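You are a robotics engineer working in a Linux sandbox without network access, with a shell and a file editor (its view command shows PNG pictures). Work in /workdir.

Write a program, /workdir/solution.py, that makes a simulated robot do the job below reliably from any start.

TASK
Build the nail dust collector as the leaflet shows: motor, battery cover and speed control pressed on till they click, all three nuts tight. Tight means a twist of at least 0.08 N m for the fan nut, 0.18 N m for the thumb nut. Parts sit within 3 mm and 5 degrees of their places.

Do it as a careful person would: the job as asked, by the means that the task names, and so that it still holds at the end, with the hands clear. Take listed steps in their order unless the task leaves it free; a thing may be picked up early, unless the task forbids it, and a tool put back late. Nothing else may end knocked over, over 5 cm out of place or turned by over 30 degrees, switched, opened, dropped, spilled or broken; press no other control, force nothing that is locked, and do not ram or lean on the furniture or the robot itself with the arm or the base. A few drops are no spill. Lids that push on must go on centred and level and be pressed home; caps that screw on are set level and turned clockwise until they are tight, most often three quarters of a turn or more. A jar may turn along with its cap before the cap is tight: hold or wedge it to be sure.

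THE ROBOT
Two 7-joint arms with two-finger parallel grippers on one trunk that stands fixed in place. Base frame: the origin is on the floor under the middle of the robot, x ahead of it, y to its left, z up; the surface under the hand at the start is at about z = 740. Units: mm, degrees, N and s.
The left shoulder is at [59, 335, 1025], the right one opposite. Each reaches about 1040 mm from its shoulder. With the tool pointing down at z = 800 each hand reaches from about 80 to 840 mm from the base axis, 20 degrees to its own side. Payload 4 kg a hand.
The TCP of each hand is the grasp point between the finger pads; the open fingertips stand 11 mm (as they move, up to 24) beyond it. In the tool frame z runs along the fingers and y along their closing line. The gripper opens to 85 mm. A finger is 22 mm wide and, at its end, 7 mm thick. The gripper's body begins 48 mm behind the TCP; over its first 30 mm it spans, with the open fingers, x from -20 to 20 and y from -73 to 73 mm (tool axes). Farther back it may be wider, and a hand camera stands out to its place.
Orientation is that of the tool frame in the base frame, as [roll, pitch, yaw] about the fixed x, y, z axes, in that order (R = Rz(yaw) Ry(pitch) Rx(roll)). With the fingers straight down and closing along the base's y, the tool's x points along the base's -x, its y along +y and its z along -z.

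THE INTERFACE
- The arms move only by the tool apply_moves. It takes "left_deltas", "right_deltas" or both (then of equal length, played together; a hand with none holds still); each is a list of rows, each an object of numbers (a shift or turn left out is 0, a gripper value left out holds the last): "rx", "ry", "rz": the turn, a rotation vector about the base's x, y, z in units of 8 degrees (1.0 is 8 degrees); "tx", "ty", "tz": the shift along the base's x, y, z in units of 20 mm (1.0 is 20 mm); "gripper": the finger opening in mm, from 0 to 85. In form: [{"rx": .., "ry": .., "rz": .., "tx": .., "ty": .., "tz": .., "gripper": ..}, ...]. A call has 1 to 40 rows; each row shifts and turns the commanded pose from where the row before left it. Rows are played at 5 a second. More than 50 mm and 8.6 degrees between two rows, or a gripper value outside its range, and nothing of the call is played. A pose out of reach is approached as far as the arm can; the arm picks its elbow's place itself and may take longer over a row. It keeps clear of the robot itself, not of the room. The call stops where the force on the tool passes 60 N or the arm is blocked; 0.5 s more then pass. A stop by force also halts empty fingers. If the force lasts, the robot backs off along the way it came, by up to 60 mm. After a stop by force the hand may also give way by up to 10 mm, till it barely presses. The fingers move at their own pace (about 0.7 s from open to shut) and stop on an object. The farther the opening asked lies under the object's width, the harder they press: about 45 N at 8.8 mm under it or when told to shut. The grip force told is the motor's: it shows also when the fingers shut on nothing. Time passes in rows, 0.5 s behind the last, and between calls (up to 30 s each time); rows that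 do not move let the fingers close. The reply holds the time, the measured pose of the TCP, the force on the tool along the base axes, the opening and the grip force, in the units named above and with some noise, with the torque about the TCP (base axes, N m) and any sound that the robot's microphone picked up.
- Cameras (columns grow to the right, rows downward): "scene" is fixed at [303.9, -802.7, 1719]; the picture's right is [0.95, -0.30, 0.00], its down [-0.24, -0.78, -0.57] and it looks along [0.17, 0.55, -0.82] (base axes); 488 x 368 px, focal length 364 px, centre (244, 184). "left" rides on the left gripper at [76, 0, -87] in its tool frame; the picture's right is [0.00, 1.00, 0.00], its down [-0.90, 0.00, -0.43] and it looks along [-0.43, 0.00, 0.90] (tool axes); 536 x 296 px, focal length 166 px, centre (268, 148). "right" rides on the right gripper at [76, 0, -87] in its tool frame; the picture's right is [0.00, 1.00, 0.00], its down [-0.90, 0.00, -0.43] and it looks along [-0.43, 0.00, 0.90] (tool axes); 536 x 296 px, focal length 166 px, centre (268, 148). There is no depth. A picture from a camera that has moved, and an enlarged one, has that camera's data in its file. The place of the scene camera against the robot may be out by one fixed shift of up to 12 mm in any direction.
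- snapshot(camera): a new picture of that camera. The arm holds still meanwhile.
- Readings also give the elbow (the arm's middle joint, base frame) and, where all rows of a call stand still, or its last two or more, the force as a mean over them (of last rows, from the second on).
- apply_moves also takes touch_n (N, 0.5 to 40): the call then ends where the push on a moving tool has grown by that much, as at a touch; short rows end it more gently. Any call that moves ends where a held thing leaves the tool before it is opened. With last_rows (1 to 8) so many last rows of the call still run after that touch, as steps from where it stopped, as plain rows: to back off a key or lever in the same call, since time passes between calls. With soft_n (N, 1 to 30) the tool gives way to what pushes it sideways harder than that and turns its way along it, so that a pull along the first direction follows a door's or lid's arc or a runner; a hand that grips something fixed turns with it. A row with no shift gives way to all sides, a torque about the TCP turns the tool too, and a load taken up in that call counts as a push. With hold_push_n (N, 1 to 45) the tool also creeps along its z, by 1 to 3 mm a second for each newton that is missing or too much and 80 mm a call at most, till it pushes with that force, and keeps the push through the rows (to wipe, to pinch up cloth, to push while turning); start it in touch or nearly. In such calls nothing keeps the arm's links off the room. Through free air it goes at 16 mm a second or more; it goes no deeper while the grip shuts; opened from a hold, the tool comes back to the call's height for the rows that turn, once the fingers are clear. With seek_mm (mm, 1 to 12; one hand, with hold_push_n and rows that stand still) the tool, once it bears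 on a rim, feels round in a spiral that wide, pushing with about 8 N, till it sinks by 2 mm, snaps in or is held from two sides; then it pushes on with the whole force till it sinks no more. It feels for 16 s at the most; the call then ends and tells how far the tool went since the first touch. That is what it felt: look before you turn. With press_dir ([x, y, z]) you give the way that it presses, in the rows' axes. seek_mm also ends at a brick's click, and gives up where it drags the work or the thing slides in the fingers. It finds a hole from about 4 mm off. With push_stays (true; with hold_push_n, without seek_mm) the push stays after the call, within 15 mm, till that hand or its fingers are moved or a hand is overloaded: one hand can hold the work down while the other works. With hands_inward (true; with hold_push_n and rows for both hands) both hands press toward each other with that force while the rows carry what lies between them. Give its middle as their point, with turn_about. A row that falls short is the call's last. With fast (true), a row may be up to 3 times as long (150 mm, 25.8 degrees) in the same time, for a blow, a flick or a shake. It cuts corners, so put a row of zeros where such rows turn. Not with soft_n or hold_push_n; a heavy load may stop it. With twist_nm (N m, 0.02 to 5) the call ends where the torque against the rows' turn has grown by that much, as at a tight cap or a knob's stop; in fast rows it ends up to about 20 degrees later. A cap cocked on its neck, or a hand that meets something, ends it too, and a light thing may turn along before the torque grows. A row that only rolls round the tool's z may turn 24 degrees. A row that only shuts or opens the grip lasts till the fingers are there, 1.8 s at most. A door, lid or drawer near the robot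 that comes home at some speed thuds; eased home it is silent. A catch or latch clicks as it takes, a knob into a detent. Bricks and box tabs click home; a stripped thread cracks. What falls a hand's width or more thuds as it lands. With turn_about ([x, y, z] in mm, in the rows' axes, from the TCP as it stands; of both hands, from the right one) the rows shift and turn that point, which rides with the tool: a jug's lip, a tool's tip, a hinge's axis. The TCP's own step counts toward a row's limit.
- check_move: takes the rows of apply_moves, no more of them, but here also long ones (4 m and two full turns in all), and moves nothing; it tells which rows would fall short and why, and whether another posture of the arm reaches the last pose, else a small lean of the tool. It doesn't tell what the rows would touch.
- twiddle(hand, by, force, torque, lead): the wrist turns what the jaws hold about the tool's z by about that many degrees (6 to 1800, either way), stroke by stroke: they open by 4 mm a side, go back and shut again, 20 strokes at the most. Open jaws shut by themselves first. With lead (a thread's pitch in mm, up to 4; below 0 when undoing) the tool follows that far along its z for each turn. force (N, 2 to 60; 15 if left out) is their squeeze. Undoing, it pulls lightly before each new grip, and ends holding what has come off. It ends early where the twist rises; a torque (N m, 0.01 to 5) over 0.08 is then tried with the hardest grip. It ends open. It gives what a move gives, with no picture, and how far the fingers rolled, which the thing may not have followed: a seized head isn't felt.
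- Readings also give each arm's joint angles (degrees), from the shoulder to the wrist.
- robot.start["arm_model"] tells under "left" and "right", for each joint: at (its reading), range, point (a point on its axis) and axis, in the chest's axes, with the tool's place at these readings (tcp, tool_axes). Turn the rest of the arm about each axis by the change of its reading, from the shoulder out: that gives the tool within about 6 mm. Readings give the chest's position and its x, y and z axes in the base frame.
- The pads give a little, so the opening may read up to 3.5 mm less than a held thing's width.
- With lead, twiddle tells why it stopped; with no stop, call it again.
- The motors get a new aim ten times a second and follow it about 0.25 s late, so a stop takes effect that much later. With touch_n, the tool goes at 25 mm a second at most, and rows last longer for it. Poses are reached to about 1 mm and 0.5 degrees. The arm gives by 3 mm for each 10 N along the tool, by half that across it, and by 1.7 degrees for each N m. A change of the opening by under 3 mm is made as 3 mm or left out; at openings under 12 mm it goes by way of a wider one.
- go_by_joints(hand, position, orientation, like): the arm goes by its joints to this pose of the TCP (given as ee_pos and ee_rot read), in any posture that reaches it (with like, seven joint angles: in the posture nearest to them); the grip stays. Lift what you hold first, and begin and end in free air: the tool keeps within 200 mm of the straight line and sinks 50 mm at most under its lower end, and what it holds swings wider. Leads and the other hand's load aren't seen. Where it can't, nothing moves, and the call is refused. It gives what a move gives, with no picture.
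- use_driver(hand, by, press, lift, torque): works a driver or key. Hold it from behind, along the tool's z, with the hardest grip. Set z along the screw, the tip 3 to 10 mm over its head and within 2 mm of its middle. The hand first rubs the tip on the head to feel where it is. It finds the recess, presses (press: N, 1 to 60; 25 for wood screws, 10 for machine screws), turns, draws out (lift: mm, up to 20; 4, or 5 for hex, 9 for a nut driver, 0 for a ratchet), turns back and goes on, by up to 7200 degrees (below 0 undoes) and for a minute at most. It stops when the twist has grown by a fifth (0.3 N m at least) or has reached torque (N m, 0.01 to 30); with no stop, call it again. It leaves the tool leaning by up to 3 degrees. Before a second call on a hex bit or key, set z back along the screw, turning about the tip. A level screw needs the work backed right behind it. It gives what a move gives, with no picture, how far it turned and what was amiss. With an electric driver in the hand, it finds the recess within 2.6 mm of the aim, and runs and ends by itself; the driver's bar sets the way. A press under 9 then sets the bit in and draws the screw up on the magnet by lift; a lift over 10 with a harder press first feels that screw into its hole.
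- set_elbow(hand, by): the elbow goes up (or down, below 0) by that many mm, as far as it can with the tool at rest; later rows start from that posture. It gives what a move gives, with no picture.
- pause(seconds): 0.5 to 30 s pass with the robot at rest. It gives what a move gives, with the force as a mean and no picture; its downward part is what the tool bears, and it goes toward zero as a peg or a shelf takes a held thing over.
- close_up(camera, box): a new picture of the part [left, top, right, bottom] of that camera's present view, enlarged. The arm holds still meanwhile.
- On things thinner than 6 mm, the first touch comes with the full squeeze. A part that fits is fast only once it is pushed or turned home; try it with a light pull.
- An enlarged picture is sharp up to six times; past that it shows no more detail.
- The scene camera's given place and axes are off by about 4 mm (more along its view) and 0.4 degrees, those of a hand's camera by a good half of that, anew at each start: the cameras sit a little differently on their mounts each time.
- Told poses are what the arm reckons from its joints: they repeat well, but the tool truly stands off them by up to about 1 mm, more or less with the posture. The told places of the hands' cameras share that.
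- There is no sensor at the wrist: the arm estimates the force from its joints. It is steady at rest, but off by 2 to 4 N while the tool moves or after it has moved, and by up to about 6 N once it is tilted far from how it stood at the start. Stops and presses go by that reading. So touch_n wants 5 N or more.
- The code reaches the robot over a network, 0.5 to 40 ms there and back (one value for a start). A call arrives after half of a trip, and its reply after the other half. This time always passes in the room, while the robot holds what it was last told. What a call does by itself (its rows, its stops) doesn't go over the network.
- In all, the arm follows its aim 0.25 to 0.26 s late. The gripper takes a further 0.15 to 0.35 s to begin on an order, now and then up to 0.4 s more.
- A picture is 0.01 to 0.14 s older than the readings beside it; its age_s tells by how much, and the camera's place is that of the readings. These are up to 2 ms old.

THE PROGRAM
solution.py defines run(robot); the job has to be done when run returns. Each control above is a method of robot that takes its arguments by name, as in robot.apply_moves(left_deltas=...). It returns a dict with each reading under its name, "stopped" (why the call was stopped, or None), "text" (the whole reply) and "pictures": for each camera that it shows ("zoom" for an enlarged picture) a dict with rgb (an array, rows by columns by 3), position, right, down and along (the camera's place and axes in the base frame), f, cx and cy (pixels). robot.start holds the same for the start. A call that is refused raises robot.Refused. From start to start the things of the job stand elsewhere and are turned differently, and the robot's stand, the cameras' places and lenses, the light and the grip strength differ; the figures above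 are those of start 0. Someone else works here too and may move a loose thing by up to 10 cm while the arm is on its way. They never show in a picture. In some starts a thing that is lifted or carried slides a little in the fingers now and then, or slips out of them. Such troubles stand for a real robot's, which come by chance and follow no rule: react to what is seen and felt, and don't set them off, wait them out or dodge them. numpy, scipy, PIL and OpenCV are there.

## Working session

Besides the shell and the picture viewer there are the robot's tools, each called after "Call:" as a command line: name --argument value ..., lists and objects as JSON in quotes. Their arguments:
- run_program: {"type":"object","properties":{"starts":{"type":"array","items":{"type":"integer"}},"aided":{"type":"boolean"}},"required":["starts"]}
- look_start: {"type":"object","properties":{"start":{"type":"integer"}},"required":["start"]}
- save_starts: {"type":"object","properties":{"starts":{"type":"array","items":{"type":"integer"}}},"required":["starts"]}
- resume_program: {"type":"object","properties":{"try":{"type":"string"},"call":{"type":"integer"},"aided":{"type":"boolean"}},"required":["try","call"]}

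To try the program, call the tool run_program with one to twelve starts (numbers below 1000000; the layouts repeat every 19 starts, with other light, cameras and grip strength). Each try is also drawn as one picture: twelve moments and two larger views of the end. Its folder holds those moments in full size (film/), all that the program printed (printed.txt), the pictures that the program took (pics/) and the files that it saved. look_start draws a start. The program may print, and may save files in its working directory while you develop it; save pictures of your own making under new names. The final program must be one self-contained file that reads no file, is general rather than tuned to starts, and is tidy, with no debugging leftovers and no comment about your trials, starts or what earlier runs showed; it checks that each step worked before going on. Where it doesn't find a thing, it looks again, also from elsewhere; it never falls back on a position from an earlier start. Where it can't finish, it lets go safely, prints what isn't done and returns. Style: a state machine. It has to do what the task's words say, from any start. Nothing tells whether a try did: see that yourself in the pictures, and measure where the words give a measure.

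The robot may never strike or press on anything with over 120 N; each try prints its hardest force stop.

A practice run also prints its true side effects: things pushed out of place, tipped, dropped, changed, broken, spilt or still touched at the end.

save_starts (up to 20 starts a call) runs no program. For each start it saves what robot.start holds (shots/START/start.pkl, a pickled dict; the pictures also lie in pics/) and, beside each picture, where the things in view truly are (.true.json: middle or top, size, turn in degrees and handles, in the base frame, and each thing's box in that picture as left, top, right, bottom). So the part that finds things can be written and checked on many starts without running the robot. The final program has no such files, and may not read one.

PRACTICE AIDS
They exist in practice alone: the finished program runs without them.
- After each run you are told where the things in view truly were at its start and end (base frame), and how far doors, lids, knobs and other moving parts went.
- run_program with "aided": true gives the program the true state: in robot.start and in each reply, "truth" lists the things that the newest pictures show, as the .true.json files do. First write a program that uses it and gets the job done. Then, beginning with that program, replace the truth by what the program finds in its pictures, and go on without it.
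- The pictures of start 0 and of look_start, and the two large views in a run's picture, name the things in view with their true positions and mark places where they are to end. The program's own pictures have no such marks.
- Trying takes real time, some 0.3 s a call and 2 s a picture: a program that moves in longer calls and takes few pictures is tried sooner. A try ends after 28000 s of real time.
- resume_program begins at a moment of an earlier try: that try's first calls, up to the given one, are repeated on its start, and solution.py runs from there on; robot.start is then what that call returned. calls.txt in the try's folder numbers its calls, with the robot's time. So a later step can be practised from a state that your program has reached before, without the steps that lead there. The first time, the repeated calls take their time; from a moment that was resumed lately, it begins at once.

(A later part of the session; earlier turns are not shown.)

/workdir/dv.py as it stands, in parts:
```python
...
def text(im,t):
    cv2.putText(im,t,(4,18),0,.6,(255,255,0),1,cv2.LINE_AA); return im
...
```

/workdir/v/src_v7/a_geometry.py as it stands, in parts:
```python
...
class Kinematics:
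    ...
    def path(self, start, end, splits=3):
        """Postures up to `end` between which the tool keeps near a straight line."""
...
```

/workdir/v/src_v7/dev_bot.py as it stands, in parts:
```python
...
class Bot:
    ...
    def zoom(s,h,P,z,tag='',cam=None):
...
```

```bash
cd /workdir && cat src/e_plan.py
```

```text
# ----------------------------------------------------------------------------
# What is where, and how to move it
# ----------------------------------------------------------------------------

class World:
    """What is known of the things on the table, and how many steps are done."""

    def __init__(self):
        self.known = []
        self.missed = []  # things that were not where they had been
        self.dismissed = []  # seeming things that a close look did not bear out
        self.shunned = []  # spots where a part could not be set down
        self.lost_at = None
        self.done = 0
        self.calibrated = False
        self.area = None

    @property
    def step(self):
        return STEPS[self.done]

    @property
    def housing(self):
        return self.first(HOUSING)

    @property
    def loose(self):
        return [thing for thing in self.known if thing.kind.width]

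    def first(self, kind):
        return next((thing for thing in self.known if thing.kind is kind), None)

    def things(self, but=None):
        """All that is known, with the parts that are built in."""
        steps = STEPS[:self.done] if self.housing else ()
        built = [Thing(step.kind, self.housing.pose @ step.place) for step in steps]
        return [thing for thing in self.known + built if thing is not but]

    def ceiling(self, but=None):
        """A height above all things but the leaflet."""
        tops = [thing.top + 20 for thing in self.loose if thing is not but]
        return float(np.clip(max(tops, default=0), TABLE + 132, TABLE + 175))

    def lacking(self):
        """The kinds of the things that ought to be on the table and are not known, the largest first."""
        parts = [RACK] + [step.kind for step in STEPS[self.done:]] if self.calibrated else []
        wanted = [HOUSING, LEAFLET] + sorted(parts, key=lambda kind: -kind.shape.radius)
        for thing in self.known:
            wanted.remove(thing.kind)
        return wanted

    def add(self, thing):
        """Notes a thing that was found; a part of a kind that has been missed may have fallen."""
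        if thing:
            thing.fallen = thing.in_doubt = any(other.kind is thing.kind for other in self.missed)
            self.known.append(thing)

    def lose(self, thing):
        """Notes that a thing is not where it was thought to be."""
        if thing in self.known:
            self.known.remove(thing)
            self.missed.append(thing)
            self.lost_at = thing.pose.p

    def dismiss(self, thing):
        self.lose(thing)
        self.dismissed.append(thing)

    def review(self, view, held=None):
        """Follows up the known things in a new view."""
        for thing in list(self.known):
            now = thing if thing is held else follow(view, thing, self.things(but=thing))
            if now is not thing:
                self.lose(thing)
                self.add(now)

    def discover(self, views, least_support):
        """Looks in these views for what is lacking; where a thing was dismissed, only a sure match counts."""
        for kind in self.lacking():
            dismissed = [thing for thing in self.dismissed if thing.kind is kind and least_support < SURE]
            found = detect(views, kind, self.things() + dismissed, least_support)
            self.add(found and found.thing)
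        if not self.lacking():
            self.lost_at = None

    def guess(self, views):
        """Takes a patch of colour for the present step's part, if none is known."""
        kind = self.step.kind
        thing = None if self.first(kind) else suspect(views, kind, self.things() + self.dismissed, self.area)
        if thing:
            thing.fallen = thing.in_doubt = True
            self.known.append(thing)

    def free_spots(self, part):
        """Points amid the things' first places, with the room that there is about them but for the part."""
        low, high = self.area.min_bound, self.area.max_bound
        spots = vec(*itertools.product(np.arange(low[0], high[0], 25), np.arange(low[1], high[1], 25)))
        spots = spots[outside(self.area, spots) < -25]
        taken = self.things(but=part) + self.shunned + [t for t in self.missed if t.kind in self.lacking()]
        room = np.linalg.norm(spots[:, None] - np.vstack([t.cloud[:, :2] for t in taken]), axis=2).min(1)
        inside = [t.shape.distance(t.pose.inverse()(level(spots, TABLE + 1))) < 0 for t in taken]
        room[np.any(inside, 0)] = 0
        return spots, room


class Grasp(Pose):
    """The tool's pose in a part's frame, and the width that the fingers close on."""

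    def __init__(self, p, R, width):
        super().__init__(p, R)
        self.width, self.opening = width, round(width + 12)


@dataclass(eq=False)
class Move:
    """One arm takes a part to a goal.

    The goal of a final move is in the housing's frame; any other sets the part
    down where it can be taken better or is out of the way.
    """
    arm: Arm
    part: Thing
    grasp: Grasp
    goal: Pose
    final: bool
    score: float
    placed: bool = False


STROKE = 288.0
LEANS = (0, 8, -8, 16, -16, 24, -24, 30, -30, 36, -36, 42, -42, 48, 54, 60, 65)
# Where a part may be on the finger pads: so far aside of their middle and so far up from their tips.
ON_PAD = vec(*sorted(itertools.product(np.arange(-7.5, 8, 0.5), [0], np.arange(3.5, 9.5, 0.5)),
                     key=lambda spot: 0.1 * abs(spot[0]) - min(spot[2], 11 - abs(spot[0])) - 0.05 * spot[2]))


def over_table(tool, opening):
    """How far the hand could sink before it came too near the table."""
    cloud = hand_shape(round(opening)).cloud
    return np.min(tool(cloud)[:, 2] - np.where(cloud[:, 2] < -40, 10.0, 1.3)) - TABLE


def room_for(arm, tool, opening, things):
    """The gap that the hand has at this pose; under zero if it cannot be there."""
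    if not arm.kinematics.reaches(tool) or over_table(tool, opening) < 0:
        return -math.inf
    if not arm.kinematics.within_reach(tool.at_height(TABLE + 200)):
        return -math.inf
    return Body(hand_shape(opening), tool).gap(things, 14.0)


def in_sight(tool, part, things):
    """Whether the hand's camera sees the part's middle from this pose."""
    point, eye = part.middle[None], tool(CAMERA.p)
    return not any(thing.could_hide(point, eye) and thing.hides(point, eye, 3.0)[0] for thing in things)


def ease(arm, tool):
    """A preference for an elbow that is not folded up, a wrist that is not wound round, and what has not failed."""
    q = next(arm.kinematics.postures(tool))
    failures = sum(2 + 6 * (norm(to_rotvec(tool.R @ R.T)) < 25) for R in arm.failed)
    return -max(q[3] - 115, 0) / 4 - abs(q[4]) / 60 - abs(q[6]) / 100 - failures


def vantages(world, arm, part):
    """Three poses of the open hand, far apart, from which its camera sees the part: aslant, or else from above."""
    things, centre = world.things(but=part), part.middle
    for offset in (60, -30):
        tools = []
        for turn in range(-120, 121, 20):
            R = tool_down(arm.kinematics.azimuth(centre) + turn)
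            tool = Pose(centre + offset * R[:, 0], R).at_height(world.ceiling() + 25)
            tool = arm.kinematics.within_reach(tool, centre)
            if tool and room_for(arm, tool, 85, things) > 10 and in_sight(tool, part, things):
                tools.append(tool)
        if len(tools) > 4:
            return [tools[0], tools[len(tools) // 2], tools[-1]]
    return []


def plan_final(world, arm, part):
    """The best move that takes an upright part straight to its place, or None."""
    if part.pose.tilt > 1:
        return None
    step, kind = world.step, part.kind
    things = world.things(but=part)

    def rated(tool, opening, least):
        room = room_for(arm, tool, opening, things)
        return room + ease(arm, tool) if room >= least else -math.inf

    def taking(grasp):
        tool = part.pose @ grasp
        return rated(tool, grasp.opening, part.least_room) + 6 * in_sight(tool.raised(35), part, things)

    grasps = [Grasp(UP * (kind.tips + fingertip(kind.width)), tool_down(spin), kind.width) for spin in kind.spins]
    grasp, place = max(grasps, key=taking), world.housing.pose @ step.place
    spins = kind.spins
    if step.screws:
        spins = [arm.kinematics.azimuth(place.p) + STROKE / 2 - (place @ grasp).yaw]
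    put, spin = max((rated(place @ upright(0, 0, step.rest, spin) @ grasp, grasp.opening - 6, 0.0), spin)
                    for spin in spins)
    score = taking(grasp) + put / 4
    return Move(arm, part, grasp, step.place @ upright(0, 0, 0, spin), True, score) if score > -math.inf else None


def ways_to_hold(part, moves_left):
    """The holds and leans with which the part can be laid that many moves from standing, the easiest first.

    Each comes as its drawback, the width, the point between the fingers and
    the tool's axes in the part's frame, and the attitude that the part gets.
    The pad does not stand on its end: held at the top, it is left leaning toward its base.
    """
    kind, up, ways = part.kind, part.pose.R[2], []
    spins = np.arange(0, 180, 15) if kind.round and abs(up[2]) > 0.9 else vec(0, 180)
    for rank, (width, axes, point) in enumerate(kind.holds):
        for spin, quarter in itertools.product(spins + heading(up) * kind.round, range(4)):
            hold = upright(0, 0, 0, spin) @ Pose(point, axes)
            slant, turned = abs(up @ hold.R[:, 1]), rot_y(90 * quarter) @ hold.R.T
            if slant > 0.6 or kind.moves_to_stand(turned) != moves_left:
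                continue
            if kind is PAD and abs(turned[2, 0]) > 0.7:
                if turned[2] @ hold.p < 40:
                    continue
                turned = turned @ rot_y(22 * np.sign(turned[2, 0]))
            attitude = resting(kind, turned)
            for side, lean in itertools.product((0, 180), LEANS):
                R = turned.T @ tool_down(side, lean)
                steepest = max(180 - Pose(R=part.pose.R @ R).tilt, abs(lean))
                if steepest < 66:
                    ways.append((steepest / 8 + 10 * slant + 3 * rank, width, hold.p, R, attitude))
    return sorted(ways, key=lambda way: way[0])


def possible_grasps(arm, part, things, moves_left):
    """Those of these ways for which the hand has room, as score, grasp and attitude, the best first."""
    found, alone = [], [Body(part.shape, Pose())]
    for drawback, width, point, R, attitude in ways_to_hold(part, moves_left):
        at_tips, spots = Pose(point - R[:, 2] * fingertip(width), R), ON_PAD
        for tool in (part.pose @ at_tips, attitude @ at_tips):
            spots = spots[over_table(tool, width) + spots @ tool.R[2] > 0]
        while len(spots):
            grasp = Grasp(at_tips(spots[0]), R, width)
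            tool = part.pose @ grasp
            room = room_for(arm, tool, grasp.opening, things)
            if room >= part.least_room and Body(hand_shape(grasp.opening), grasp).gap(alone) > 1.5:
                sight = in_sight(tool.raised(35), part, things)
                found.append((room + ease(arm, tool) + 4 * sight + spots[0, 2] / 3 - drawback, grasp, attitude))
                break
            spots = spots[np.linalg.norm(spots - spots[0], axis=1) > max(part.least_room - room, 2.5)]
        if len(found) == 30:
            break
    return sorted(found, key=lambda option: -option[0])


def plan_set_down(world, arm, part, grasps, onward):
    """The best move that rests the part on a free spot with one of these grasps, or None.

    `onward` rates what can be done with it from there, or gives None.
    """
    if not grasps:
        return None
    things, place = world.things(but=part), (world.housing or part).pose.p
    spots, rooms = world.free_spots(part)
    rooms -= np.linalg.norm(grasps[0][2](part.shape.cloud)[:, :2], axis=1).max()
    merit = np.minimum(rooms, 70) - 0.05 * (np.linalg.norm(spots - part.pose.p[:2], axis=1)
                                            + np.linalg.norm(spots - place[:2], axis=1))
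    moves, tried = [], []
    for index in np.argsort(-merit):
        if rooms[index] < 5 or any(norm(spots[index] - spot) < 40 for spot in tried):
            continue
        tried.append(spots[index])
        options = []
        for (score, grasp, attitude), yaw in itertools.product(grasps[:5], range(0, 360, 30)):
            goal = upright(*spots[index], 0, yaw) @ attitude
            room = room_for(arm, goal @ grasp, grasp.opening, things)
            if room >= 6.0 and arm.kinematics.reaches((goal @ grasp).raised(70)):
                options.append(Move(arm, part, grasp, goal, False, score + room + ease(arm, goal @ grasp)))
        best = max(options, key=lambda move: move.score, default=None)
        prospect = onward(best.goal) if best and Body(part.shape, best.goal).gap(things) > 4 else None
        if prospect is not None:
            best.score += prospect + merit[index] / 10
            moves.append(best)
        if len(moves) == 3:
            break
    return max(moves, key=lambda move: move.score, default=None)


def plan_righting(world, arms, moves_left, arm, part):
    """Lays the part that many moves from standing, on a spot from where it can go on."""
    things, start = world.things(but=part), part.pose

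    def onward(pose):
        part.pose = pose
        if moves_left:
            scores = [way[0] for other in arms for way in possible_grasps(other, part, things, moves_left - 1)]
        else:
            scores = [move.score for other in arms if (move := plan_final(world, other, part))]
        part.pose = start
        return max(scores, default=None)

    if moves_left > part.kind.moves_to_stand(start.R):
        return None
    return plan_set_down(world, arm, part, possible_grasps(arm, part, things, moves_left), onward)


def plan_clearing(world, arms, arm, part):
    """Takes a neighbour that is in the way of the part to a free spot."""
    def onward(pose):
        return 0.0 if norm(pose.p - part.pose.p) > 170 else None

    def grasps_as_it_lies(by, thing, things):
        return possible_grasps(by, thing, things, thing.kind.moves_to_stand(thing.pose.R))

    def free_without(other):
        rest = [thing for thing in world.things(but=part) if thing is not other]
        return any(grasps_as_it_lies(any_arm, part, rest) for any_arm in arms)

    if free_without(None):
        return None
    for other in sorted(world.loose, key=lambda thing: norm(thing.pose.p - part.pose.p))[1:4]:
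        if free_without(other):
            move = plan_set_down(world, arm, other, grasps_as_it_lies(arm, other, world.things(but=other)), onward)
            if move:
                return move
    return None


def plan_move(world, arms, last_arm):
    """The next move for the present step, or None; for want of any other, one in which the hand may graze."""
    parts = [part for part in world.loose if part.kind is world.step.kind]
    plans = (functools.partial(plan_final, world),
             *(functools.partial(plan_righting, world, arms, moves_left) for moves_left in range(3)),
             functools.partial(plan_clearing, world, arms))
    for least_room, plan in itertools.product((2.0, -1.0), plans):
        for part in parts:
            part.least_room = least_room
        moves = [move for move in itertools.starmap(plan, itertools.product(arms, parts)) if move]
        if moves:
            return max(moves, key=lambda move: move.score + 2 * (move.arm is last_arm))
    return None
```

```bash
cd /workdir && awk '$2>600 && $2<900' runs/049_start73/calls.txt | awk '{printf "%s:%s:%s ", $1, $2, substr($4,1,2)}' | fold -w 200; echo; ls runs/049_start73/pics | grep png | tr '\n' ' ' | sed 's/_zoom.png//g' | fold -w 200
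```

```text
343:600.7:ap 344:600.7:cl 345:604.0:ap 346:605.1:ap 347:605.1:cl 348:606.6:ap 349:608.1:ap 350:609.6:ap 351:610.8:ap 352:610.9:cl 353:611.8:ap 354:613.4:ap 355:615.0:go 356:617.2:go 357:618.3:ap 358:6
18.4:cl 359:618.4:cl 360:618.5:cl 361:618.5:cl 362:621.6:ap 363:626.0:go 364:627.2:ap 365:627.2:cl 366:633.5:go 367:634.7:ap 368:634.7:cl 369:641.1:go 370:642.2:ap 371:642.2:cl 372:657.8:go 373:658.9:
ap 374:659.0:cl 375:663.7:ap 376:664.9:ap 377:664.9:cl 378:665.0:cl 379:666.5:ap 380:668.0:ap 381:669.4:ap 382:670.5:ap 383:670.6:cl 384:671.5:ap 385:673.1:ap 386:676.3:go 387:677.4:ap 388:677.4:cl 38
9:678.6:ap 390:681.8:ap 391:682.9:ap 392:683.0:cl 393:686.7:ap 394:687.4:ap 395:688.8:ap 396:690.5:ap 397:691.7:ap 398:694.4:go 399:697.9:go 400:699.8:ap 401:704.5:go 402:705.7:ap 403:705.7:cl 404:712
.1:go 405:713.2:ap 406:713.2:cl 407:719.5:go 408:720.7:ap 409:720.7:cl 410:727.2:go 411:730.0:go 412:731.1:ap 413:731.1:cl 414:735.8:ap 415:736.9:ap 416:737.0:cl 417:743.0:ap 418:745.6:go 419:748.2:go
 420:749.3:ap 421:749.4:cl 422:754.0:ap 423:755.1:ap 424:755.2:cl 425:756.7:ap 426:758.2:ap 427:759.8:ap 428:760.9:ap 429:760.9:cl 430:761.9:ap 431:762.9:ap 432:763.8:ap 433:767.9:go 434:769.1:ap 435:
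769.1:cl 436:769.2:cl 437:769.2:cl 438:769.3:cl 439:772.2:ap 440:780.3:go 441:781.4:ap 442:781.4:cl 443:787.8:go 444:788.9:ap 445:788.9:cl 446:795.2:go 447:796.4:ap 448:796.4:cl 449:809.6:go 450:817.0
:go 451:818.1:ap 452:818.1:cl 453:822.8:ap 454:823.9:ap 455:824.0:cl 456:825.5:ap 457:827.0:ap 458:828.5:ap 459:829.7:ap 460:829.7:cl 461:830.7:ap 462:832.5:ap 463:841.7:go 464:842.8:ap 465:842.9:cl 4
66:844.0:ap 467:847.1:ap 468:848.3:ap 469:848.3:cl 470:851.8:ap 471:852.6:ap 472:854.1:ap 473:855.9:ap 474:857.6:ap 475:858.4:ap 476:865.5:go 477:866.6:ap 478:866.7:cl 479:873.0:go 480:874.1:ap 481:87
4.2:cl 482:880.5:go 483:881.6:ap 484:881.6:cl 485:888.0:go 486:889.1:ap 487:889.2:cl 488:893.4:go 489:894.5:ap 490:894.5:cl 491:897.5:ap 492:898.7:ap 493:898.7:cl 
000_left.png 000_right.png 000_scene.png 006 007 008 009 013 014 015 016 021 022 023 024 028 029 030 031 035 039 043 051 055 059 063 066 072 080 084 095 099 1002 1007 1014 1017 1026 1029 104 1106 1107
 110 1112 1115 1120 1127 1130 1139 113 1142 1227 1228 1234 1238 1241 1246 1251 1254 1267 1268 135 136 139 143 148 154 157 167 168 171 174 175 181 187 191 200 204 305 306 312 315 318 323 328 332 341 34
2 347 351 354 359 364 367 377 378 381 384 387 392 398 399 400 401 406 409 412 415 419 420 425 430 434 446 449 452 457 460 465 468 473 479 480 481 482 487 490 493 498 501 506 511 515 525 528 531 534 53
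7 540 547 550 555 563 567 579 582 585 588 591 596 602 603 604 605 610 613 616 620 623 628 635 636 637 638 642 645 648 651 654 659 667 668 669 670 674 677 680 684 688 693 699 700 701 702 706 709 712 71
7 720 725 726 727 728 732 735 738 744 747 753 756 761 766 770 780 783 786 790 793 796 801 806 809 818 819 823 826 831 836 839 856 857 860 863 868 873 876 895 896 899 902 905 910 915 918 927 928 931 93
4 937 942 948 951 960 961 967 970 973 978 983 986 995 996 999 
```

```bash
cd /workdir && cat build.sh && cat src/dev_job.py && cat src/dev_shim.py && ./build.sh dev "DEV.update(stop_after=7)"
```

```text
#!/bin/bash
# build.sh dev|standin|final [extra python line]
cd /workdir/src
CORE="a_geometry.py b_shapes.py c_vision.py"
[ -f c2_detect.py ] && [ $1 != standin ] && CORE="$CORE c2_detect.py c3_examine.py"
CORE="$CORE d_arm.py e_plan.py f_job.py"
case $1 in
 final) cat $CORE > ../solution.py;;
 dev) cat $CORE dev_truth.py dev_shim.py dev_job.py > ../solution.py;;
 drop) cat $CORE dev_truth.py dev_shim.py dev_job.py dev_drop.py > ../solution.py;;
 roll) cat $CORE dev_truth.py dev_shim.py dev_job.py dev_roll.py > ../solution.py;;
 exp) cat $CORE dev_truth.py dev_shim.py dev_job.py dev_exp.py > ../solution.py;;
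esac
[ -n "$2" ] && echo "$2" >> ../solution.py
cd ..; python3 -c "import ast;ast.parse(open('solution.py').read())" && python3 -c "import solution" && wc -l solution.py; python3 -m pyflakes solution.py 2>/dev/null; true


# ---- dev: logging of the job ----
import traceback, os
_fit, _calibrate = fit, calibrate
def _truth_near(view, kind, pose):
    c = [t for t in getattr(view, 'truth', []) if NAMES.get(t['name']) is kind]
    mid = pose(kind.shape.cloud.max(0) / 2 + kind.shape.cloud.min(0) / 2)
    return min(c, key=lambda t: norm(vec(*t['centre']) - mid), default=None), mid
def fit(views, body, others, play, frame=None):
    f = _fit(views, body, others, play, frame)
    if DEV.get('quiet'): return f
    kind = getattr(body, 'kind', None); ref = frame or body.frame
    d = ref.inverse() @ f.pose @ body.pose.inverse() @ ref
    t, mid = _truth_near(views[0], kind, f.pose) if kind else (None, None)
    log('  FIT', 'inhand' if frame else '', kind.name if kind else '?', 'v%d' % views[0].n, 'sup %.2f seen %.2f' % (f.support, f.seen), 'd', d.p.round(2).tolist(), to_rotvec(d.R).round(1).tolist(), 'at', f.pose.p, 'yaw %.1f' % f.pose.yaw,
        ('| truth-fit %s tilt %s yaw %s z %s' % ((vec(*t['centre']) - mid).round(1).tolist(), t['tilt'], t['yaw'], t['foot_top_z'])) if t else '')
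    with open('fits.pks', 'ab') as o:
        pickle.dump(dict(n=views[0].n, kind=kind.name, pose=(body.pose.p, body.pose.R), play=play, frame=None if frame is None else (frame.p, frame.R), out=(f.pose.p, f.pose.R), support=f.support, seen=f.seen, tag=DEV['tag'],
                         others=[(x.kind.name, x.pose.p, x.pose.R) for x in others]), o)
    return f
def calibrate(views, housing, others):
    DEV['quiet'] = True; f = _calibrate(views, housing, others); DEV['quiet'] = False
    d = CAMERA.inverse() @ views[0].lens.mount
    log('  CALIB sup %.2f' % f.support, f.pose.p, 'yaw %.2f' % f.pose.yaw, 'mount', d.p.round(2).tolist(), to_rotvec(d.R).round(2).tolist()); return f
_make_out = make_out
def make_out(views, guess, others):
    DEV['quiet'] = True; t0 = _time.process_time(); f = _make_out(views, guess, others); DEV['quiet'] = False
    with open('exam.pks', 'ab') as o:
        pickle.dump(dict(views=[v.n for v in views], kind=guess.kind.name, guess=(guess.pose.p, guess.pose.R), others=[(x.kind.name, x.pose.p, x.pose.R) for x in others]), o)
    c = [_truth_near(v, guess.kind, (f or guess).pose) for v in views]; c = [a for a, m in c if a]
    t = min(c, key=lambda t: norm(vec(*t['centre']) - (f or guess).middle), default=None)
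    log('  MADE', guess.kind.name, ['v%d' % v.n for v in views], 'guess', guess.middle, 't%.0f' % guess.pose.tilt, '->', ('%s t%.0f' % (f.middle, f.pose.tilt)) if f else None,
        ('| truth e%.1f t%d z%s' % (norm(vec(*t['centre']) - (f or guess).middle), t['tilt'], t['foot_top_z'])) if t else '| no truth', 'cpu %.0f' % (_time.process_time() - t0)); return f
_suspect = suspect
def suspect(views, kind, others, area):
    f = _suspect(views, kind, others, area); log('  SUSPECT', kind.name, f and f.middle); return f
_axis = Job.axis_of_nut
def _logged_axis(self, foot):
    a = _axis(self, foot); log('  AXIS', a is not None and (a - self.goal().p).round(2).tolist()); return a
Job.axis_of_nut = _logged_axis
_KINDS = {k.name: k for k in [HOUSING, RACK, LEAFLET] + [s.kind for s in STEPS]}
class _Dump(pickle.Pickler):
    def persistent_id(self, o):
        if isinstance(o, Kind): return 'k' + o.name
        if isinstance(o, Shape): return 's' + next(n for n, k in _KINDS.items() if k.shape is o)
        if isinstance(o, Proxy): return 'robot'
        if isinstance(o, View): return 'view'
    def reducer_override(self, o):
        if isinstance(o, type) and o.__name__ in globals() and globals()[o.__name__] is o and o.__module__ == Job.__module__: return (eval, ('__import__("builtins")._DEVG["%s"]' % o.__name__,))
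        return NotImplemented
def load_job(run, call, robot=None):
    import builtins; builtins._DEVG = globals()
    class Load(pickle.Unpickler):
        def persistent_load(self, i): return robot if i == 'robot' else None if i == 'view' else _KINDS[i[1:]] if i[0] == 'k' else _KINDS[i[1:]].shape
    found = None
    with open('/workdir/runs/%s/jobs.pks' % run, 'rb') as f:
        while True:
            try: n, name, blob = pickle.load(f)
            except EOFError: break
            if n == call and (found is None or not DEV.get('first')): found = name, blob
    import io; job = Load(io.BytesIO(found[1])).load(); job.views = []
    for a in job.arms: a.__dict__.setdefault('failed', [])
    for t in job.world.known: t.__dict__.setdefault('least_room', 2.0)
    return job, found[0]
def _save_job(job, name):
    import io; b = io.BytesIO(); _Dump(b).dump(job)
    with open('jobs.pks', 'ab') as f: pickle.dump((DEV['calls'], name, b.getvalue()), f)
def _wrap_state(name):
    fn = getattr(Job, name)
    def state(self):
        DEV['tag'] = '%s %d' % (name, self.world.done); DEV['job'] = self
        _save_job(self, name)
        log('==', name.upper(), '@%d' % DEV['calls'], self.world.done, STEPS[self.world.done].kind.name if self.world.done < len(STEPS) else '')
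        if DEV['clock'] > DEV.get('limit', 3000) and name != 'finish': self.reason = 'dev time limit'; return State.FINISH
        if self.world.done >= DEV.get('stop_after', 99) and name == 'plan': return State.FINISH
        t0 = _time.process_time()
        try: out = fn(self)
        except Trouble as e:
            log('!! TROUBLE', type(e).__name__, e); raise
        if name == 'plan' and self.move:
            m = self.move; log('  MOVE', m.arm.name, m.part.kind.name, 'final' if m.final else 'to %s' % m.goal.p, 'from', m.part.pose.p, 'lean %.0f > %.0f' % (180 - (m.part.pose @ m.grasp).tilt, 180 - (m.goal @ m.grasp).tilt), 'w', m.grasp.width, 'tilt %.0f > %.0f' % (m.part.pose.tilt, m.goal.tilt), 'cpu %.1f' % (_time.process_time() - t0))
        return out
    setattr(Job, name, state)
for _s in State:
    if _s is not State.END: _wrap_state(_s.name.lower())
def _logged(name):
    fn = getattr(World, name)
    def logged(self, views, arg=None):
        before = list(self.known); t0 = _time.process_time(); DEV['quiet'] = True
        V = views if isinstance(views, list) else [views]; lack = self.lacking()
        if name == 'review' or lack:
            with open('stock.pks', 'ab') as o:
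                pickle.dump(dict(what=name, views=[v.n for v in V], done=self.done, known=[(x.kind.name, x.pose.p, x.pose.R) for x in self.known], arg=self.known.index(arg) if isinstance(arg, Thing) else arg, tag=DEV['tag']), o)
        fn(self, views, arg); DEV['quiet'] = False
        def told(t):
            tr, mid = None, None
            c = [_truth_near(v, t.kind, t.pose) for v in V]; c = [(norm((vec(*a['centre']) - m)[:2]), a['tilt']) for a, m in c if a]
            return '%s(%.0f,%.0f,t%.0f|%s)' % (t.kind.name, *t.pose.p[:2], t.pose.tilt, 'e%.0f t%d' % min(c) if c else '-')
        gone, new = [told(t) for t in before if t not in self.known], [told(t) for t in self.known if t not in before]
        if name == 'review' or lack:
            log('  ' + name.upper(), '' if name == 'review' else arg, ['v%d' % v.n for v in V], *(['GONE'] + gone if gone else []), *(['NEW'] + new if new else []), *(['LACK'] + [k.name for k in self.lacking()] if self.lacking() else []), 'cpu %.1f' % (_time.process_time() - t0))
    setattr(World, name, logged)
_logged('review'); _logged('discover')
_has_slid = Job.follow_slide
def _logged_slid(self):
    first = self.first_seat; seats = []; fn = self.seat_in_hand
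    self.seat_in_hand = lambda x: seats.append(fn(x)) or seats[-1]
    try: out = _has_slid(self)
    finally: del self.seat_in_hand
    d = seats[0] @ first.inverse()
    log('  SLIDE', self.move.part.kind.name, 'True' if out >= 2.5 or abs(d.p[2]) > 2 else 'False', d.p.round(2).tolist(), to_rotvec(d.R).round(1).tolist()); return out
Job.follow_slide = _logged_slid
def run(robot):
    if 'resume' in DEV:
        job, name = load_job(*DEV['resume'], Proxy(robot)); DEV['calls'] = DEV['resume'][1]
        job.survey = lambda: (job.__dict__.pop('survey'), State[name.upper()])[1]
    else: job = Job(Proxy(robot))
    try: job.run()
    except Exception:
        log(traceback.format_exc()); print(traceback.format_exc()[-600:])
    log('END', job.world.done)


# ---- dev shim ----
import pickle, time as _time
np.set_printoptions(precision=1, suppress=True, linewidth=200)
DEV = dict(tag='', truth={}, clock=0.0, calls=0, shots=0, last_truth=None)
def log(*a):
    with open('log.txt', 'a') as f: print('%6.1f' % DEV['clock'], *a, file=f)
class Proxy:
    def __init__(s, robot):
        s._r = robot; s.start = robot.start; s.Refused = robot.Refused
    def __getattr__(s, name):
        fn = getattr(s._r, name)
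        def call(**kw):
            DEV['calls'] += 1
            try: o = fn(**kw)
            except s._r.Refused as e:
                log('   #%d' % DEV['calls'], name, 'REFUSED', str(e)[:300]); raise
            if 'truth' in o and name in ('close_up', 'snapshot'): DEV['last_truth'] = o['truth']; DEV.setdefault('recent', []).extend(o['truth'])
            if 'clock' in o: DEV['clock'] = o['clock']
            if name in ('close_up', 'snapshot'): return o
            h = kw.get('hand') or ('left' if 'left_deltas' in kw else 'right')
            rows = kw.get(h + '_deltas')
            d = ''
            if rows:
                t = [sum(r.get(k, 0) for r in rows) * u for k, u in (('tx', 20), ('ty', 20), ('tz', 20), ('rz', 8))]
                d = '%dr d(%.1f %.1f %.1f rz%.0f)' % (len(rows), *t) + (' g%.0f' % rows[0]['gripper'] if 'gripper' in rows[0] else '')
            opt = {k: v for k, v in kw.items() if 'deltas' not in k and k not in ('hand', 'position', 'orientation', 'like')}
            heard = [l for l in o['text'].splitlines() if l.startswith('heard')]
            R = Rotation.from_euler('xyz', o[h + '_ee_rot'], True).as_matrix()
            log('   #%d' % DEV['calls'], h[0], name[:5], d, opt or '', '->', np.array(o[h + '_ee_pos']), 'yaw %.1f ln %.1f' % (heading(R[:, 0]), 180 - Pose(R=R).tilt), 'F', np.array(o[h + '_ft_force']), 'Mz %.2f' % o[h + '_wrist_torque'][2],
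                'w %.1f/%.0f' % (o[h + '_width'], o[h + '_finger_force']), ('q' + str(np.round(o[h + '_joint angles']).astype(int))) if name != 'apply_moves' or DEV.get('joints') else '', 'STOP:' + str(o['stopped'])[:70] if o.get('stopped') else '', *heard,
                'REACH' if 'out of reach' in o['text'] else '')
            return o
        return call
_view_init = View.__init__
def _recording_init(self, picture, lens, position, opening):
    _view_init(self, picture, lens, position, opening)
    truth = list({(t['name'], tuple(t['centre'])): t for t in DEV.pop('recent', [])}.values())
    self.truth = truth
    hand = getattr(lens, 'hand', '')
    pic = dict(picture); pic['rgb'] = cv2.imencode('.png', np.asarray(pic['rgb']))[1].tobytes()
    with open('shots.pks', 'ab') as f:
        pickle.dump(dict(hand=hand, tag=DEV['tag'], pic=pic, pos=np.array(position), width=opening, truth=truth, mount=(lens.mount.p, lens.mount.R), call=DEV['calls'], n=DEV['shots'], extra=DEV.get('extra')), f)
    self.n = DEV['shots']; DEV['shots'] += 1
View.__init__ = _recording_init
_arm_init = Arm.__init__
def _named_init(self, robot, name, ear):
    _arm_init(self, robot, name, ear); self.lens.hand = name
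Arm.__init__ = _named_init
2445 solution.py
```

```bash
cd /workdir && ./build.sh dev "DEV.update(limit=4000, joints=True)"
```

```text
2445 solution.py
```

Call:
run_program --starts '[66,71,73,72]' --aided true

```text
start 66: the program ran to its end; ended at 1527 s after 931 calls; force stops 0; side effects: none; picture: runs/050_start66/film.png
truly, at the start (base frame, mm): fan wheel middle [488.0, 194.0, 748.0], turned -109.0 degrees; battery middle [660.0, -295.0, 772.0], turned -110.0 degrees; battery middle [348.0, -132.0, 772.0], turned -178.0 degrees; battery middle [655.0, -338.0, 772.0], turned -37.0 degrees; pleated filter middle [431.0, -356.0, 752.0], turned -91.0 degrees; pleated filter middle [508.0, -483.0, 752.0], turned -97.0 degrees; top grille middle [674.0, 148.0, 748.0], turned 105.0 degrees; wrist pad middle [497.0, -662.0, 755.0], turned 27.0 degrees; fan motor middle [435.0, 20.0, 758.0], turned -92.0 degrees; fan nut middle [319.0, -15.0, 746.0], turned -113.0 degrees; battery cover middle [313.0, -430.0, 756.0], turned 2.0 degrees; speed control middle [317.0, -293.0, 748.0], turned -145.0 degrees; thumb nut middle [307.0, 192.0, 746.0], turned 19.0 degrees; thumb nut middle [377.0, -225.0, 746.0], turned -85.0 degrees; collector housing middle [515.0, -151.0, 788.0], turned -90.0 degrees; battery rack middle [605.0, -360.0, 751.0], turned -90.0 degrees
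truly, at the end (base frame, mm): fan wheel middle [538.0, -116.0, 772.0], turned -152.0 degrees; battery middle [587.0, -239.0, 777.0], turned -153.0 degrees; battery middle [539.0, -240.0, 777.0], turned 152.0 degrees; battery middle [563.0, -240.0, 777.0], turned -36.0 degrees; pleated filter middle [539.0, -150.0, 809.0], turned -89.0 degrees; pleated filter middle [537.0, -81.0, 809.0], turned 91.0 degrees; top grille middle [537.0, -116.0, 831.0], turned 91.0 degrees; wrist pad middle [436.0, -117.0, 807.0], turned 91.0 degrees; fan motor middle [538.0, -116.0, 768.0], turned 1.0 degrees; fan nut middle [538.0, -116.0, 787.0], turned 40.0 degrees; battery cover middle [563.0, -239.0, 799.0], turned 91.0 degrees; speed control middle [492.0, -240.0, 790.0], turned -159.0 degrees; thumb nut middle [539.0, -194.0, 832.0], turned 160.0 degrees; thumb nut middle [537.0, -38.0, 832.0], turned 55.0 degrees; battery rack middle [605.0, -360.0, 751.0], turned -90.0 degrees
the fan motor is in
the fan wheel is in
the fan motor has come loose
the fan motor has come loose
the fan motor has come loose
the fan motor has come loose
the fan motor has come loose
the fan nut is in
the battery is in
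the battery is in
the battery is in
the battery cover is in
the speed control is in
the filter is in
grasp: the fingers did not close on the part
the filter is in
carry: the part slipped out of the fingers
the grille is in
the thumb nut is in
carry: the part slipped out of the fingers
the thumb nut is in
the wrist pad is in
The dust collector is built.

start 71: the program ran to its end; ended at 1599 s after 954 calls; force stops 0; side effects: none; picture: runs/050_start71/film.png
truly, at the start (base frame, mm): fan wheel middle [542.0, 396.0, 748.0], turned 121.0 degrees; battery middle [405.0, -191.0, 772.0], turned -112.0 degrees; battery middle [440.0, -49.0, 772.0], turned 34.0 degrees; battery middle [645.0, -269.0, 772.0], turned 32.0 degrees; pleated filter middle [502.0, -205.0, 752.0], turned -87.0 degrees; pleated filter middle [530.0, -309.0, 752.0], turned -86.0 degrees; top grille middle [768.0, 337.0, 748.0], turned -129.0 degrees; wrist pad middle [580.0, -444.0, 755.0], turned -50.0 degrees; fan motor middle [416.0, 166.0, 758.0], turned 111.0 degrees; fan nut middle [774.0, -67.0, 746.0], turned 78.0 degrees; battery cover middle [797.0, -344.0, 756.0], turned -69.0 degrees; speed control middle [497.0, 168.0, 748.0], turned 117.0 degrees; thumb nut middle [617.0, 157.0, 746.0], turned -31.0 degrees; thumb nut middle [650.0, -169.0, 746.0], turned -96.0 degrees; collector housing middle [615.0, -1.0, 788.0], turned -90.0 degrees; battery rack middle [705.0, -210.0, 751.0], turned -90.0 degrees
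truly, at the end (base frame, mm): fan wheel middle [638.0, 34.0, 772.0], turned 72.0 degrees; battery middle [640.0, -90.0, 777.0], turned -149.0 degrees; battery middle [663.0, -89.0, 777.0], turned 6.0 degrees; battery middle [688.0, -89.0, 777.0], turned 48.0 degrees; pleated filter middle [638.0, 69.0, 808.0], turned -89.0 degrees; pleated filter middle [639.0, 0.0, 809.0], turned 91.0 degrees; top grille middle [639.0, 34.0, 831.0], turned 90.0 degrees; wrist pad middle [537.0, 33.0, 807.0], turned 91.0 degrees; fan motor middle [638.0, 34.0, 768.0], turned -42.0 degrees; battery cover middle [664.0, -89.0, 799.0], turned -90.0 degrees; speed control middle [593.0, -90.0, 790.0], turned 28.0 degrees; thumb nut middle [637.0, 112.0, 832.0], turned -2.0 degrees; thumb nut middle [639.0, -44.0, 832.0], turned -4.0 degrees
the fan motor is in
the fan wheel is in
examine: what seemed to be the speed control could not be made out
the fan motor has come loose
the fan motor has come loose
the fan motor has come loose
the fan nut is in
the battery is in
the battery is in
carry: the part slipped out of the fingers
the battery is in
the battery cover is in
the speed control is in
the filter is in
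the filter is in
the grille is in
the thumb nut is in
the thumb nut is in
the wrist pad is in
The dust collector is built.

start 73: the program ran to its end; ended at 2034 s after 1343 calls; force stops 0; side effects: none; picture: runs/050_start73/film.png
truly, at the start (base frame, mm): fan wheel middle [363.0, 295.0, 748.0], turned 96.0 degrees; battery middle [324.0, -58.0, 772.0], turned -74.0 degrees; battery middle [680.0, -34.0, 772.0], turned -25.0 degrees; battery middle [343.0, -147.0, 772.0], turned 90.0 degrees; pleated filter middle [461.0, -273.0, 752.0], turned -153.0 degrees; pleated filter middle [329.0, -277.0, 752.0], turned -161.0 degrees; top grille middle [604.0, 169.0, 748.0], turned 4.0 degrees; wrist pad middle [544.0, -537.0, 755.0], turned -50.0 degrees; fan motor middle [360.0, 113.0, 758.0], turned -138.0 degrees; fan nut middle [660.0, 14.0, 746.0], turned -50.0 degrees; battery cover middle [698.0, -379.0, 756.0], turned -108.0 degrees; speed control middle [380.0, -93.0, 748.0], turned -158.0 degrees; thumb nut middle [332.0, 34.0, 746.0], turned -24.0 degrees; thumb nut middle [384.0, -2.0, 746.0], turned -140.0 degrees; battery rack middle [605.0, -260.0, 751.0], turned -90.0 degrees; collector housing middle [515.0, -51.0, 788.0], turned -90.0 degrees
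truly, at the end (base frame, mm): fan wheel middle [539.0, -14.0, 773.0], turned 58.0 degrees; battery middle [588.0, -139.0, 777.0], turned -57.0 degrees; battery middle [564.0, -139.0, 777.0], turned -54.0 degrees; battery middle [541.0, -139.0, 777.0], turned 60.0 degrees; pleated filter middle [540.0, 20.0, 809.0], turned -90.0 degrees; pleated filter middle [540.0, -51.0, 809.0], turned -90.0 degrees; top grille middle [539.0, -15.0, 831.0], turned -90.0 degrees; wrist pad middle [544.0, -537.0, 755.0], turned -50.0 degrees; fan motor middle [540.0, -15.0, 768.0], turned -25.0 degrees; fan nut middle [540.0, -15.0, 787.0], turned 64.0 degrees; battery cover middle [564.0, -139.0, 799.0], turned -90.0 degrees; speed control middle [493.0, -140.0, 790.0], turned -157.0 degrees; thumb nut middle [34.0, -211.0, 52.0], turned -63.0 degrees; thumb nut middle [539.0, 63.0, 832.0], turned -131.0 degrees
the fan motor is in
the fan wheel is in
the fan motor has come loose
the fan motor has come loose
the fan nut is in
the battery is in
the battery is in
the battery is in
the battery cover is in
the speed control is in
the filter is in
the filter is in
the grille is in
carry: the part slipped out of the fingers
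carry: the part slipped out of the fingers
the thumb nut is in
examine: what seemed to be the thumb nut could not be made out
examine: what seemed to be the thumb nut could not be made out
examine: what seemed to be the thumb nut could not be made out
examine: what seemed to be the thumb nut could not be made out
examine: what seemed to be the thumb nut could not be made out
examine: what seemed to be the thumb nut could not be made out
examine: what seemed to be the thumb nut could not be made out
examine: what seemed to be the thumb nut could not be made out
examine: what seemed to be the thumb nut could not be made out
examine: what seemed to be the thumb nut could not be made out
examine: what seemed to be the thumb nut could not be made out
examine: what seemed to be the thumb nut could not be made out
examine: what seemed to be the thumb nut could not be made out
Not done: thumb nut, wrist pad (what seemed to be the thumb nut could not be made out).

start 72: the program ran to its end; ended at 1427 s after 864 calls; force stops 0; side effects: none; picture: runs/050_start72/film.png
truly, at the start (base frame, mm): fan wheel middle [370.0, 351.0, 748.0], turned -76.0 degrees; battery middle [507.0, -259.0, 772.0], turned 172.0 degrees; battery middle [522.0, 162.0, 772.0], turned -3.0 degrees; battery middle [652.0, -317.0, 772.0], turned -61.0 degrees; pleated filter middle [399.0, -187.0, 752.0], turned -93.0 degrees; pleated filter middle [296.0, -403.0, 752.0], turned 2.0 degrees; top grille middle [575.0, 363.0, 748.0], turned 149.0 degrees; wrist pad middle [503.0, -457.0, 755.0], turned -176.0 degrees; fan motor middle [309.0, 174.0, 758.0], turned -69.0 degrees; fan nut middle [351.0, 241.0, 746.0], turned -125.0 degrees; battery cover middle [415.0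, -313.0, 756.0], turned 97.0 degrees; speed control middle [326.0, -104.0, 748.0], turned 178.0 degrees; thumb nut middle [573.0, 195.0, 746.0], turned 157.0 degrees; thumb nut middle [306.0, -3.0, 746.0], turned 66.0 degrees; collector housing middle [465.0, -1.0, 788.0], turned -90.0 degrees; battery rack middle [555.0, -210.0, 751.0], turned -90.0 degrees
truly, at the end (base frame, mm): fan wheel middle [489.0, 35.0, 772.0], turned -126.0 degrees; battery middle [537.0, -89.0, 777.0], turned 42.0 degrees; battery middle [514.0, -89.0, 777.0], turned -59.0 degrees; pleated filter middle [488.0, 69.0, 809.0], turned -90.0 degrees; pleated filter middle [488.0, 0.0, 809.0], turned 90.0 degrees; top grille middle [487.0, 35.0, 831.0], turned 90.0 degrees; wrist pad middle [387.0, 34.0, 807.0], turned 91.0 degrees; fan motor middle [488.0, 35.0, 768.0], turned 97.0 degrees; fan nut middle [488.0, 35.0, 787.0], turned -10.0 degrees; battery cover middle [513.0, -89.0, 799.0], turned 90.0 degrees; speed control middle [442.0, -89.0, 790.0], turned -107.0 degrees; thumb nut middle [489.0, -43.0, 832.0], turned -161.0 degrees; thumb nut middle [488.0, 113.0, 832.0], turned -166.0 degrees; battery rack middle [555.0, -210.0, 751.0], turned -90.0 degrees
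the fan motor is in
the fan wheel is in
the fan nut is in
the battery is in
the battery is in
the battery is in
grasp: the fingers did not close on the part
the battery cover is in
the speed control is in
the filter is in
the filter is in
the grille is in
the thumb nut is in
the thumb nut is in
the wrist pad has slid in the fingers
the wrist pad is in
The dust collector is built.
```

```bash
cd /workdir && ./build.sh final >/dev/null; for s in 73 66 71; do echo "--- $s"; grep -n -B7 -A1 "TROUBLE Slipped" runs/050_start$s/log.txt | cut -c1-230; done
```

```text
--- 73
677- 868.0    #554 l apply 4r d(0.0 0.0 -16.1 rz0) {'touch_n': 10} -> [331.7  34.  766.1] yaw -45.3 ln 0.2 F [ 0.4 -0.1  0. ] Mz 0.10 w 36.8/0 q[ 47  38  -1 115   1  27  -3]  
678- 869.4    #555 l apply 2r d(0.0 0.0 0.0 rz0) g15  -> [331.6  34.1 766. ] yaw -45.3 ln 0.2 F [ 0.3 -0.1  0. ] Mz 0.10 w 23.9/33 q[ 47  38  -1 115   1  27  -3]  
679- 870.5    #556 l apply 3r d(0.0 0.0 0.0 rz0)  -> [331.6  34.1 766. ] yaw -45.3 ln 0.2 F [ 0.2 -0.2  0.1] Mz 0.09 w 23.9/33 q[ 47  38  -1 115   1  27  -3]  
680- 870.5   FIT inhand thumb nut v105 sup 0.97 seen 0.41 d [0.25, 0.04, -0.06] [-0.0, -0.4, 0.0] at [331.6  34.2 740.1] yaw -0.3 | truth-fit [0.4, -0.2, 0.1] tilt 0 yaw -24.0 z [740.0, 752.0]
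681- 871.5    #558 l apply 2r d(0.0 0.0 16.1 rz0)  -> [331.4  34.3 782.3] yaw -45.3 ln 0.2 F [-0.6 -1.  -0.3] Mz -0.05 w 23.9/33 q[ 47  36  -1 115   1  29  -3]  
682- 871.5 == CARRY @558 11 thumb nut
683- 873.3    #559 l apply 5r d(0.0 0.0 115.9 rz0)  -> [331.4  34.3 898.1] yaw -45.3 ln 0.2 F [ 0.6 -1.5 -1.1] Mz 0.06 w 14.8/0 q[ 46  23  -2 108   1  49  -3] STOP:stopped in row 5 (left hand): the held thing left the tool; the co
684: 873.3 !! TROUBLE Slipped the part slipped out of the fingers
685- 873.3 == RECOVER @559 11 thumb nut
--
720- 918.2    #599 r apply 4r d(0.0 0.0 -16.1 rz0) {'touch_n': 10} -> [383.5  -1.5 765.7] yaw -0.3 ln 0.3 F [-0.1 -0.7  0.1] Mz 0.06 w 36.8/0 q[ 45  43   0 103   0  35 -46]  
721- 919.8    #600 r apply 2r d(0.0 0.0 0.0 rz0) g15  -> [383.5  -1.6 765.8] yaw -0.3 ln 0.2 F [-0.8  0.1 -0.9] Mz 0.06 w 26.0/39 q[ 45  42   0 104   0  34 -46]  
722- 920.9    #601 r apply 3r d(0.0 0.0 0.0 rz0)  -> [383.5  -1.6 765.8] yaw -0.3 ln 0.2 F [-0.8  0.2 -0.9] Mz 0.06 w 26.0/39 q[ 45  42   0 104   0  34 -46]  
723- 920.9   FIT inhand thumb nut v113 sup 0.52 seen 0.47 d [-0.48, -0.28, -0.03] [0.0, 0.8, -0.0] at [383.4  -1.3 740. ] yaw -0.3 | truth-fit [0.7, -0.7, 0.2] tilt 0 yaw -141.0 z [740.0, 752.0]
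724- 921.9    #603 r apply 2r d(0.0 0.0 16.1 rz0)  -> [384.5  -1.4 781.7] yaw -0.3 ln 0.2 F [ 0.4 -0.1 -0.1] Mz 0.02 w 26.0/39 q[ 45  41   0 103   0  36 -46]  
725- 921.9 == CARRY @603 11 thumb nut
726- 923.5    #604 r apply 5r d(0.0 0.0 115.7 rz0)  -> [383.4  -1.3 896.5] yaw -0.3 ln 0.0 F [ 1.1 -0.7 -0.8] Mz 0.08 w 14.8/0 q[ 45  29   0  97   0  54 -46] STOP:stopped in row 5 (right hand): the held thing left the tool; the co
727: 923.5 !! TROUBLE Slipped the part slipped out of the fingers
728- 923.5 == RECOVER @604 11 thumb nut
--- 66
697- 927.7    #576 l apply 4r d(0.0 0.0 -18.1 rz0) {'touch_n': 10} -> [673.6 148.  768.6] yaw -75.5 ln 0.2 F [ 1.1  0.6 -0.7] Mz 0.04 w 17.6/0 q[16 60  0 59  0 60 59]  
698- 929.0    #577 l apply 2r d(0.0 0.0 0.0 rz0) g0  -> [673.6 148.  768.6] yaw -75.5 ln 0.2 F [ 1.   0.6 -0.7] Mz 0.05 w 6.0/38 q[16 60  0 59  0 60 59]  
699- 930.1    #578 l apply 3r d(0.0 0.0 0.0 rz0)  -> [673.6 148.  768.6] yaw -75.5 ln 0.2 F [1.1 0.6 1.2] Mz 0.15 w 6.0/38 q[16 60  0 59  0 60 59]  
700- 930.1   FIT inhand grille v102 sup 0.97 seen 0.65 d [-0.1, 0.16, 0.21] [0.0, -0.1, -0.0] at [673.4 148.  739.8] yaw -75.5 | truth-fit [0.6, 0.0, 0.6] tilt 0 yaw 105.0 z [740.0, 756.0]
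701- 931.0    #580 l apply 2r d(0.0 0.0 18.1 rz0)  -> [673.2 148.  787. ] yaw -75.5 ln 0.2 F [ 1.1  0.7 -2.4] Mz -0.08 w 6.0/38 q[16 59  0 59  0 62 59]  
702- 931.0 == CARRY @580 10 grille
703- 932.8    #581 l apply 5r d(0.0 0.0 113.5 rz0)  -> [673.6 147.9 900.3] yaw -75.5 ln 0.2 F [ 1.6 -1.   1.3] Mz 0.03 w 0.0/32 q[16 52 -1 51  0 77 59] STOP:stopped in row 5 (left hand): the held thing left the tool; the comman he
704: 932.8 !! TROUBLE Slipped the part slipped out of the fingers
705- 932.8 == RECOVER @581 10 grille
--
904-1218.5    #753 l apply 2r d(0.0 0.0 0.0 rz0) g15  -> [306.7 191.5 765.5] yaw -30.4 ln 0.3 F [1.4 0.3 1.1] Mz -0.01 w 26.0/38 q[ 29  32   0 137   1  12   1]  
905-1219.6    #754 l apply 3r d(0.0 0.0 0.0 rz0)  -> [306.7 191.5 765.5] yaw -30.4 ln 0.3 F [1.5 0.3 1.2] Mz -0.02 w 26.0/38 q[ 29  32   0 137   1  12   1]  
906-1219.6   FIT inhand thumb nut v126 sup 0.97 seen 0.47 d [-0.29, 0.09, -0.2] [-0.0, 0.8, -0.0] at [306.6 191.5 740.2] yaw -0.4 | truth-fit [0.5, -0.5, 0.0] tilt 0 yaw 19.0 z [740.0, 752.0]
907-1220.6    #756 l apply 2r d(0.0 0.0 16.1 rz0)  -> [306.3 191.6 781.6] yaw -30.4 ln 0.2 F [ 0.   0.2 -2.1] Mz 0.01 w 26.0/38 q[ 29  29   0 136   1  16   1]  
908-1220.6 == CARRY @756 12 thumb nut
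909-1222.3    #757 l apply 5r d(0.0 0.0 115.4 rz0)  -> [306.5 191.7 897.9] yaw -30.4 ln 0.1 F [0.6 1.3 0.3] Mz -0.13 w 26.0/38 q[ 28  10  -1 128   0  43   1]  
910-1224.0    #758 l go_by   -> [356.  149.3 907.8] yaw -32.7 ln 0.6 F [0.2 1.6 0.8] Mz -0.10 w 14.8/0 q[ 30  16  -2 117   1  47   0] STOP:stopped (left hand): the held thing left the tool; the commanded pose  heard: thud 
911:1224.0 !! TROUBLE Slipped the part slipped out of the fingers
912-1224.0 == RECOVER @758 12 thumb nut
--- 71
483- 747.6    #415 r apply 5r d(0.0 0.0 -20.3 rz0) {'touch_n': 10} -> [ 404.7 -191.1  814.3] yaw 29.3 ln 0.3 F [0.8 1.6 0.5] Mz -0.04 w 30.3/0 q[ 20  30  -2 119   1  32   6]  
484- 748.9    #416 r apply 2r d(0.0 0.0 0.0 rz0) g8  -> [ 404.7 -191.   814.4] yaw 29.3 ln 0.3 F [0.8 1.7 0.5] Mz -0.05 w 18.0/47 q[ 20  30  -2 119   1  32   6]  
485- 750.0    #417 r apply 3r d(0.0 0.0 0.0 rz0)  -> [ 404.7 -191.   814.4] yaw 29.3 ln 0.3 F [0.7 1.7 0.5] Mz -0.05 w 18.0/46 q[ 20  30  -2 119   1  32   6]  
486- 750.0   FIT inhand battery v69 sup 0.79 seen 0.67 d [0.22, 0.21, 0.01] [-0.0, 0.2, -0.0] at [ 404.7 -191.   740. ] yaw -0.7 | truth-fit [0.3, 0.1, 1.0] tilt 0 yaw -112.0 z [740.0, 805.0]
487- 751.0    #419 r apply 2r d(0.0 0.0 20.3 rz0)  -> [ 404.1 -191.1  835.5] yaw 29.3 ln 0.2 F [1.2 1.1 0. ] Mz -0.14 w 17.7/0 q[ 20  27  -2 118   1  36   6]  
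488- 751.0 == CARRY @419 5 battery
489- 751.5    #420 r apply 5r d(0.0 0.0 111.2 rz0)  -> [ 404.5 -191.   843.2] yaw 29.3 ln 0.2 F [ 1.   0.1 -0.1] Mz -0.09 w 8.8/0 q[ 20  26  -2 117   1  37   6] STOP:stopped in row 1 (right hand): the held thing left the tool; the
490: 751.5 !! TROUBLE Slipped the part slipped out of the fingers
491- 751.5 == RECOVER @420 5 battery
```

```bash
cd /workdir && cat > mont.py <<'EOF'
import sys, glob, os, json
from PIL import Image, ImageDraw
d, a, b, cols, sc = sys.argv[1], int(sys.argv[2]), int(sys.argv[3]), int(sys.argv[4]), float(sys.argv[5])
fs = sorted((int(os.path.basename(f).split('_')[0]), f) for f in glob.glob('runs/%s/pics/*zoom.png' % d))
fs = [(n, f) for n, f in fs if a <= n <= b]
w, h = int(536 * sc), int(296 * sc)
M = Image.new('RGB', (cols * w, -(-len(fs) // cols) * h))
for i, (n, f) in enumerate(fs):
    im = Image.open(f).convert('RGB').resize((w, h)); ImageDraw.Draw(im).text((2, 2), str(n), fill=(255, 255, 0))
    M.paste(im, (i % cols * w, i // cols * h))
M.save('v/a.png'); print(M.size, len(fs))
EOF
python3 mont.py 049_start73 364 870 10 0.3; cat runs/049_start73/pics/465_zoom.json
```

```text
(1600, 1232) 132
{"position": [298.3, 35.3, 912.0], "right": [-0.8671, 0.4981, 0.0062], "down": [0.1961, 0.33, 0.9234], "along": [0.4578, 0.8019, -0.3838], "f": 282.5, "cx": 259.4, "cy": 251.4, "age_s": 0.015}
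```

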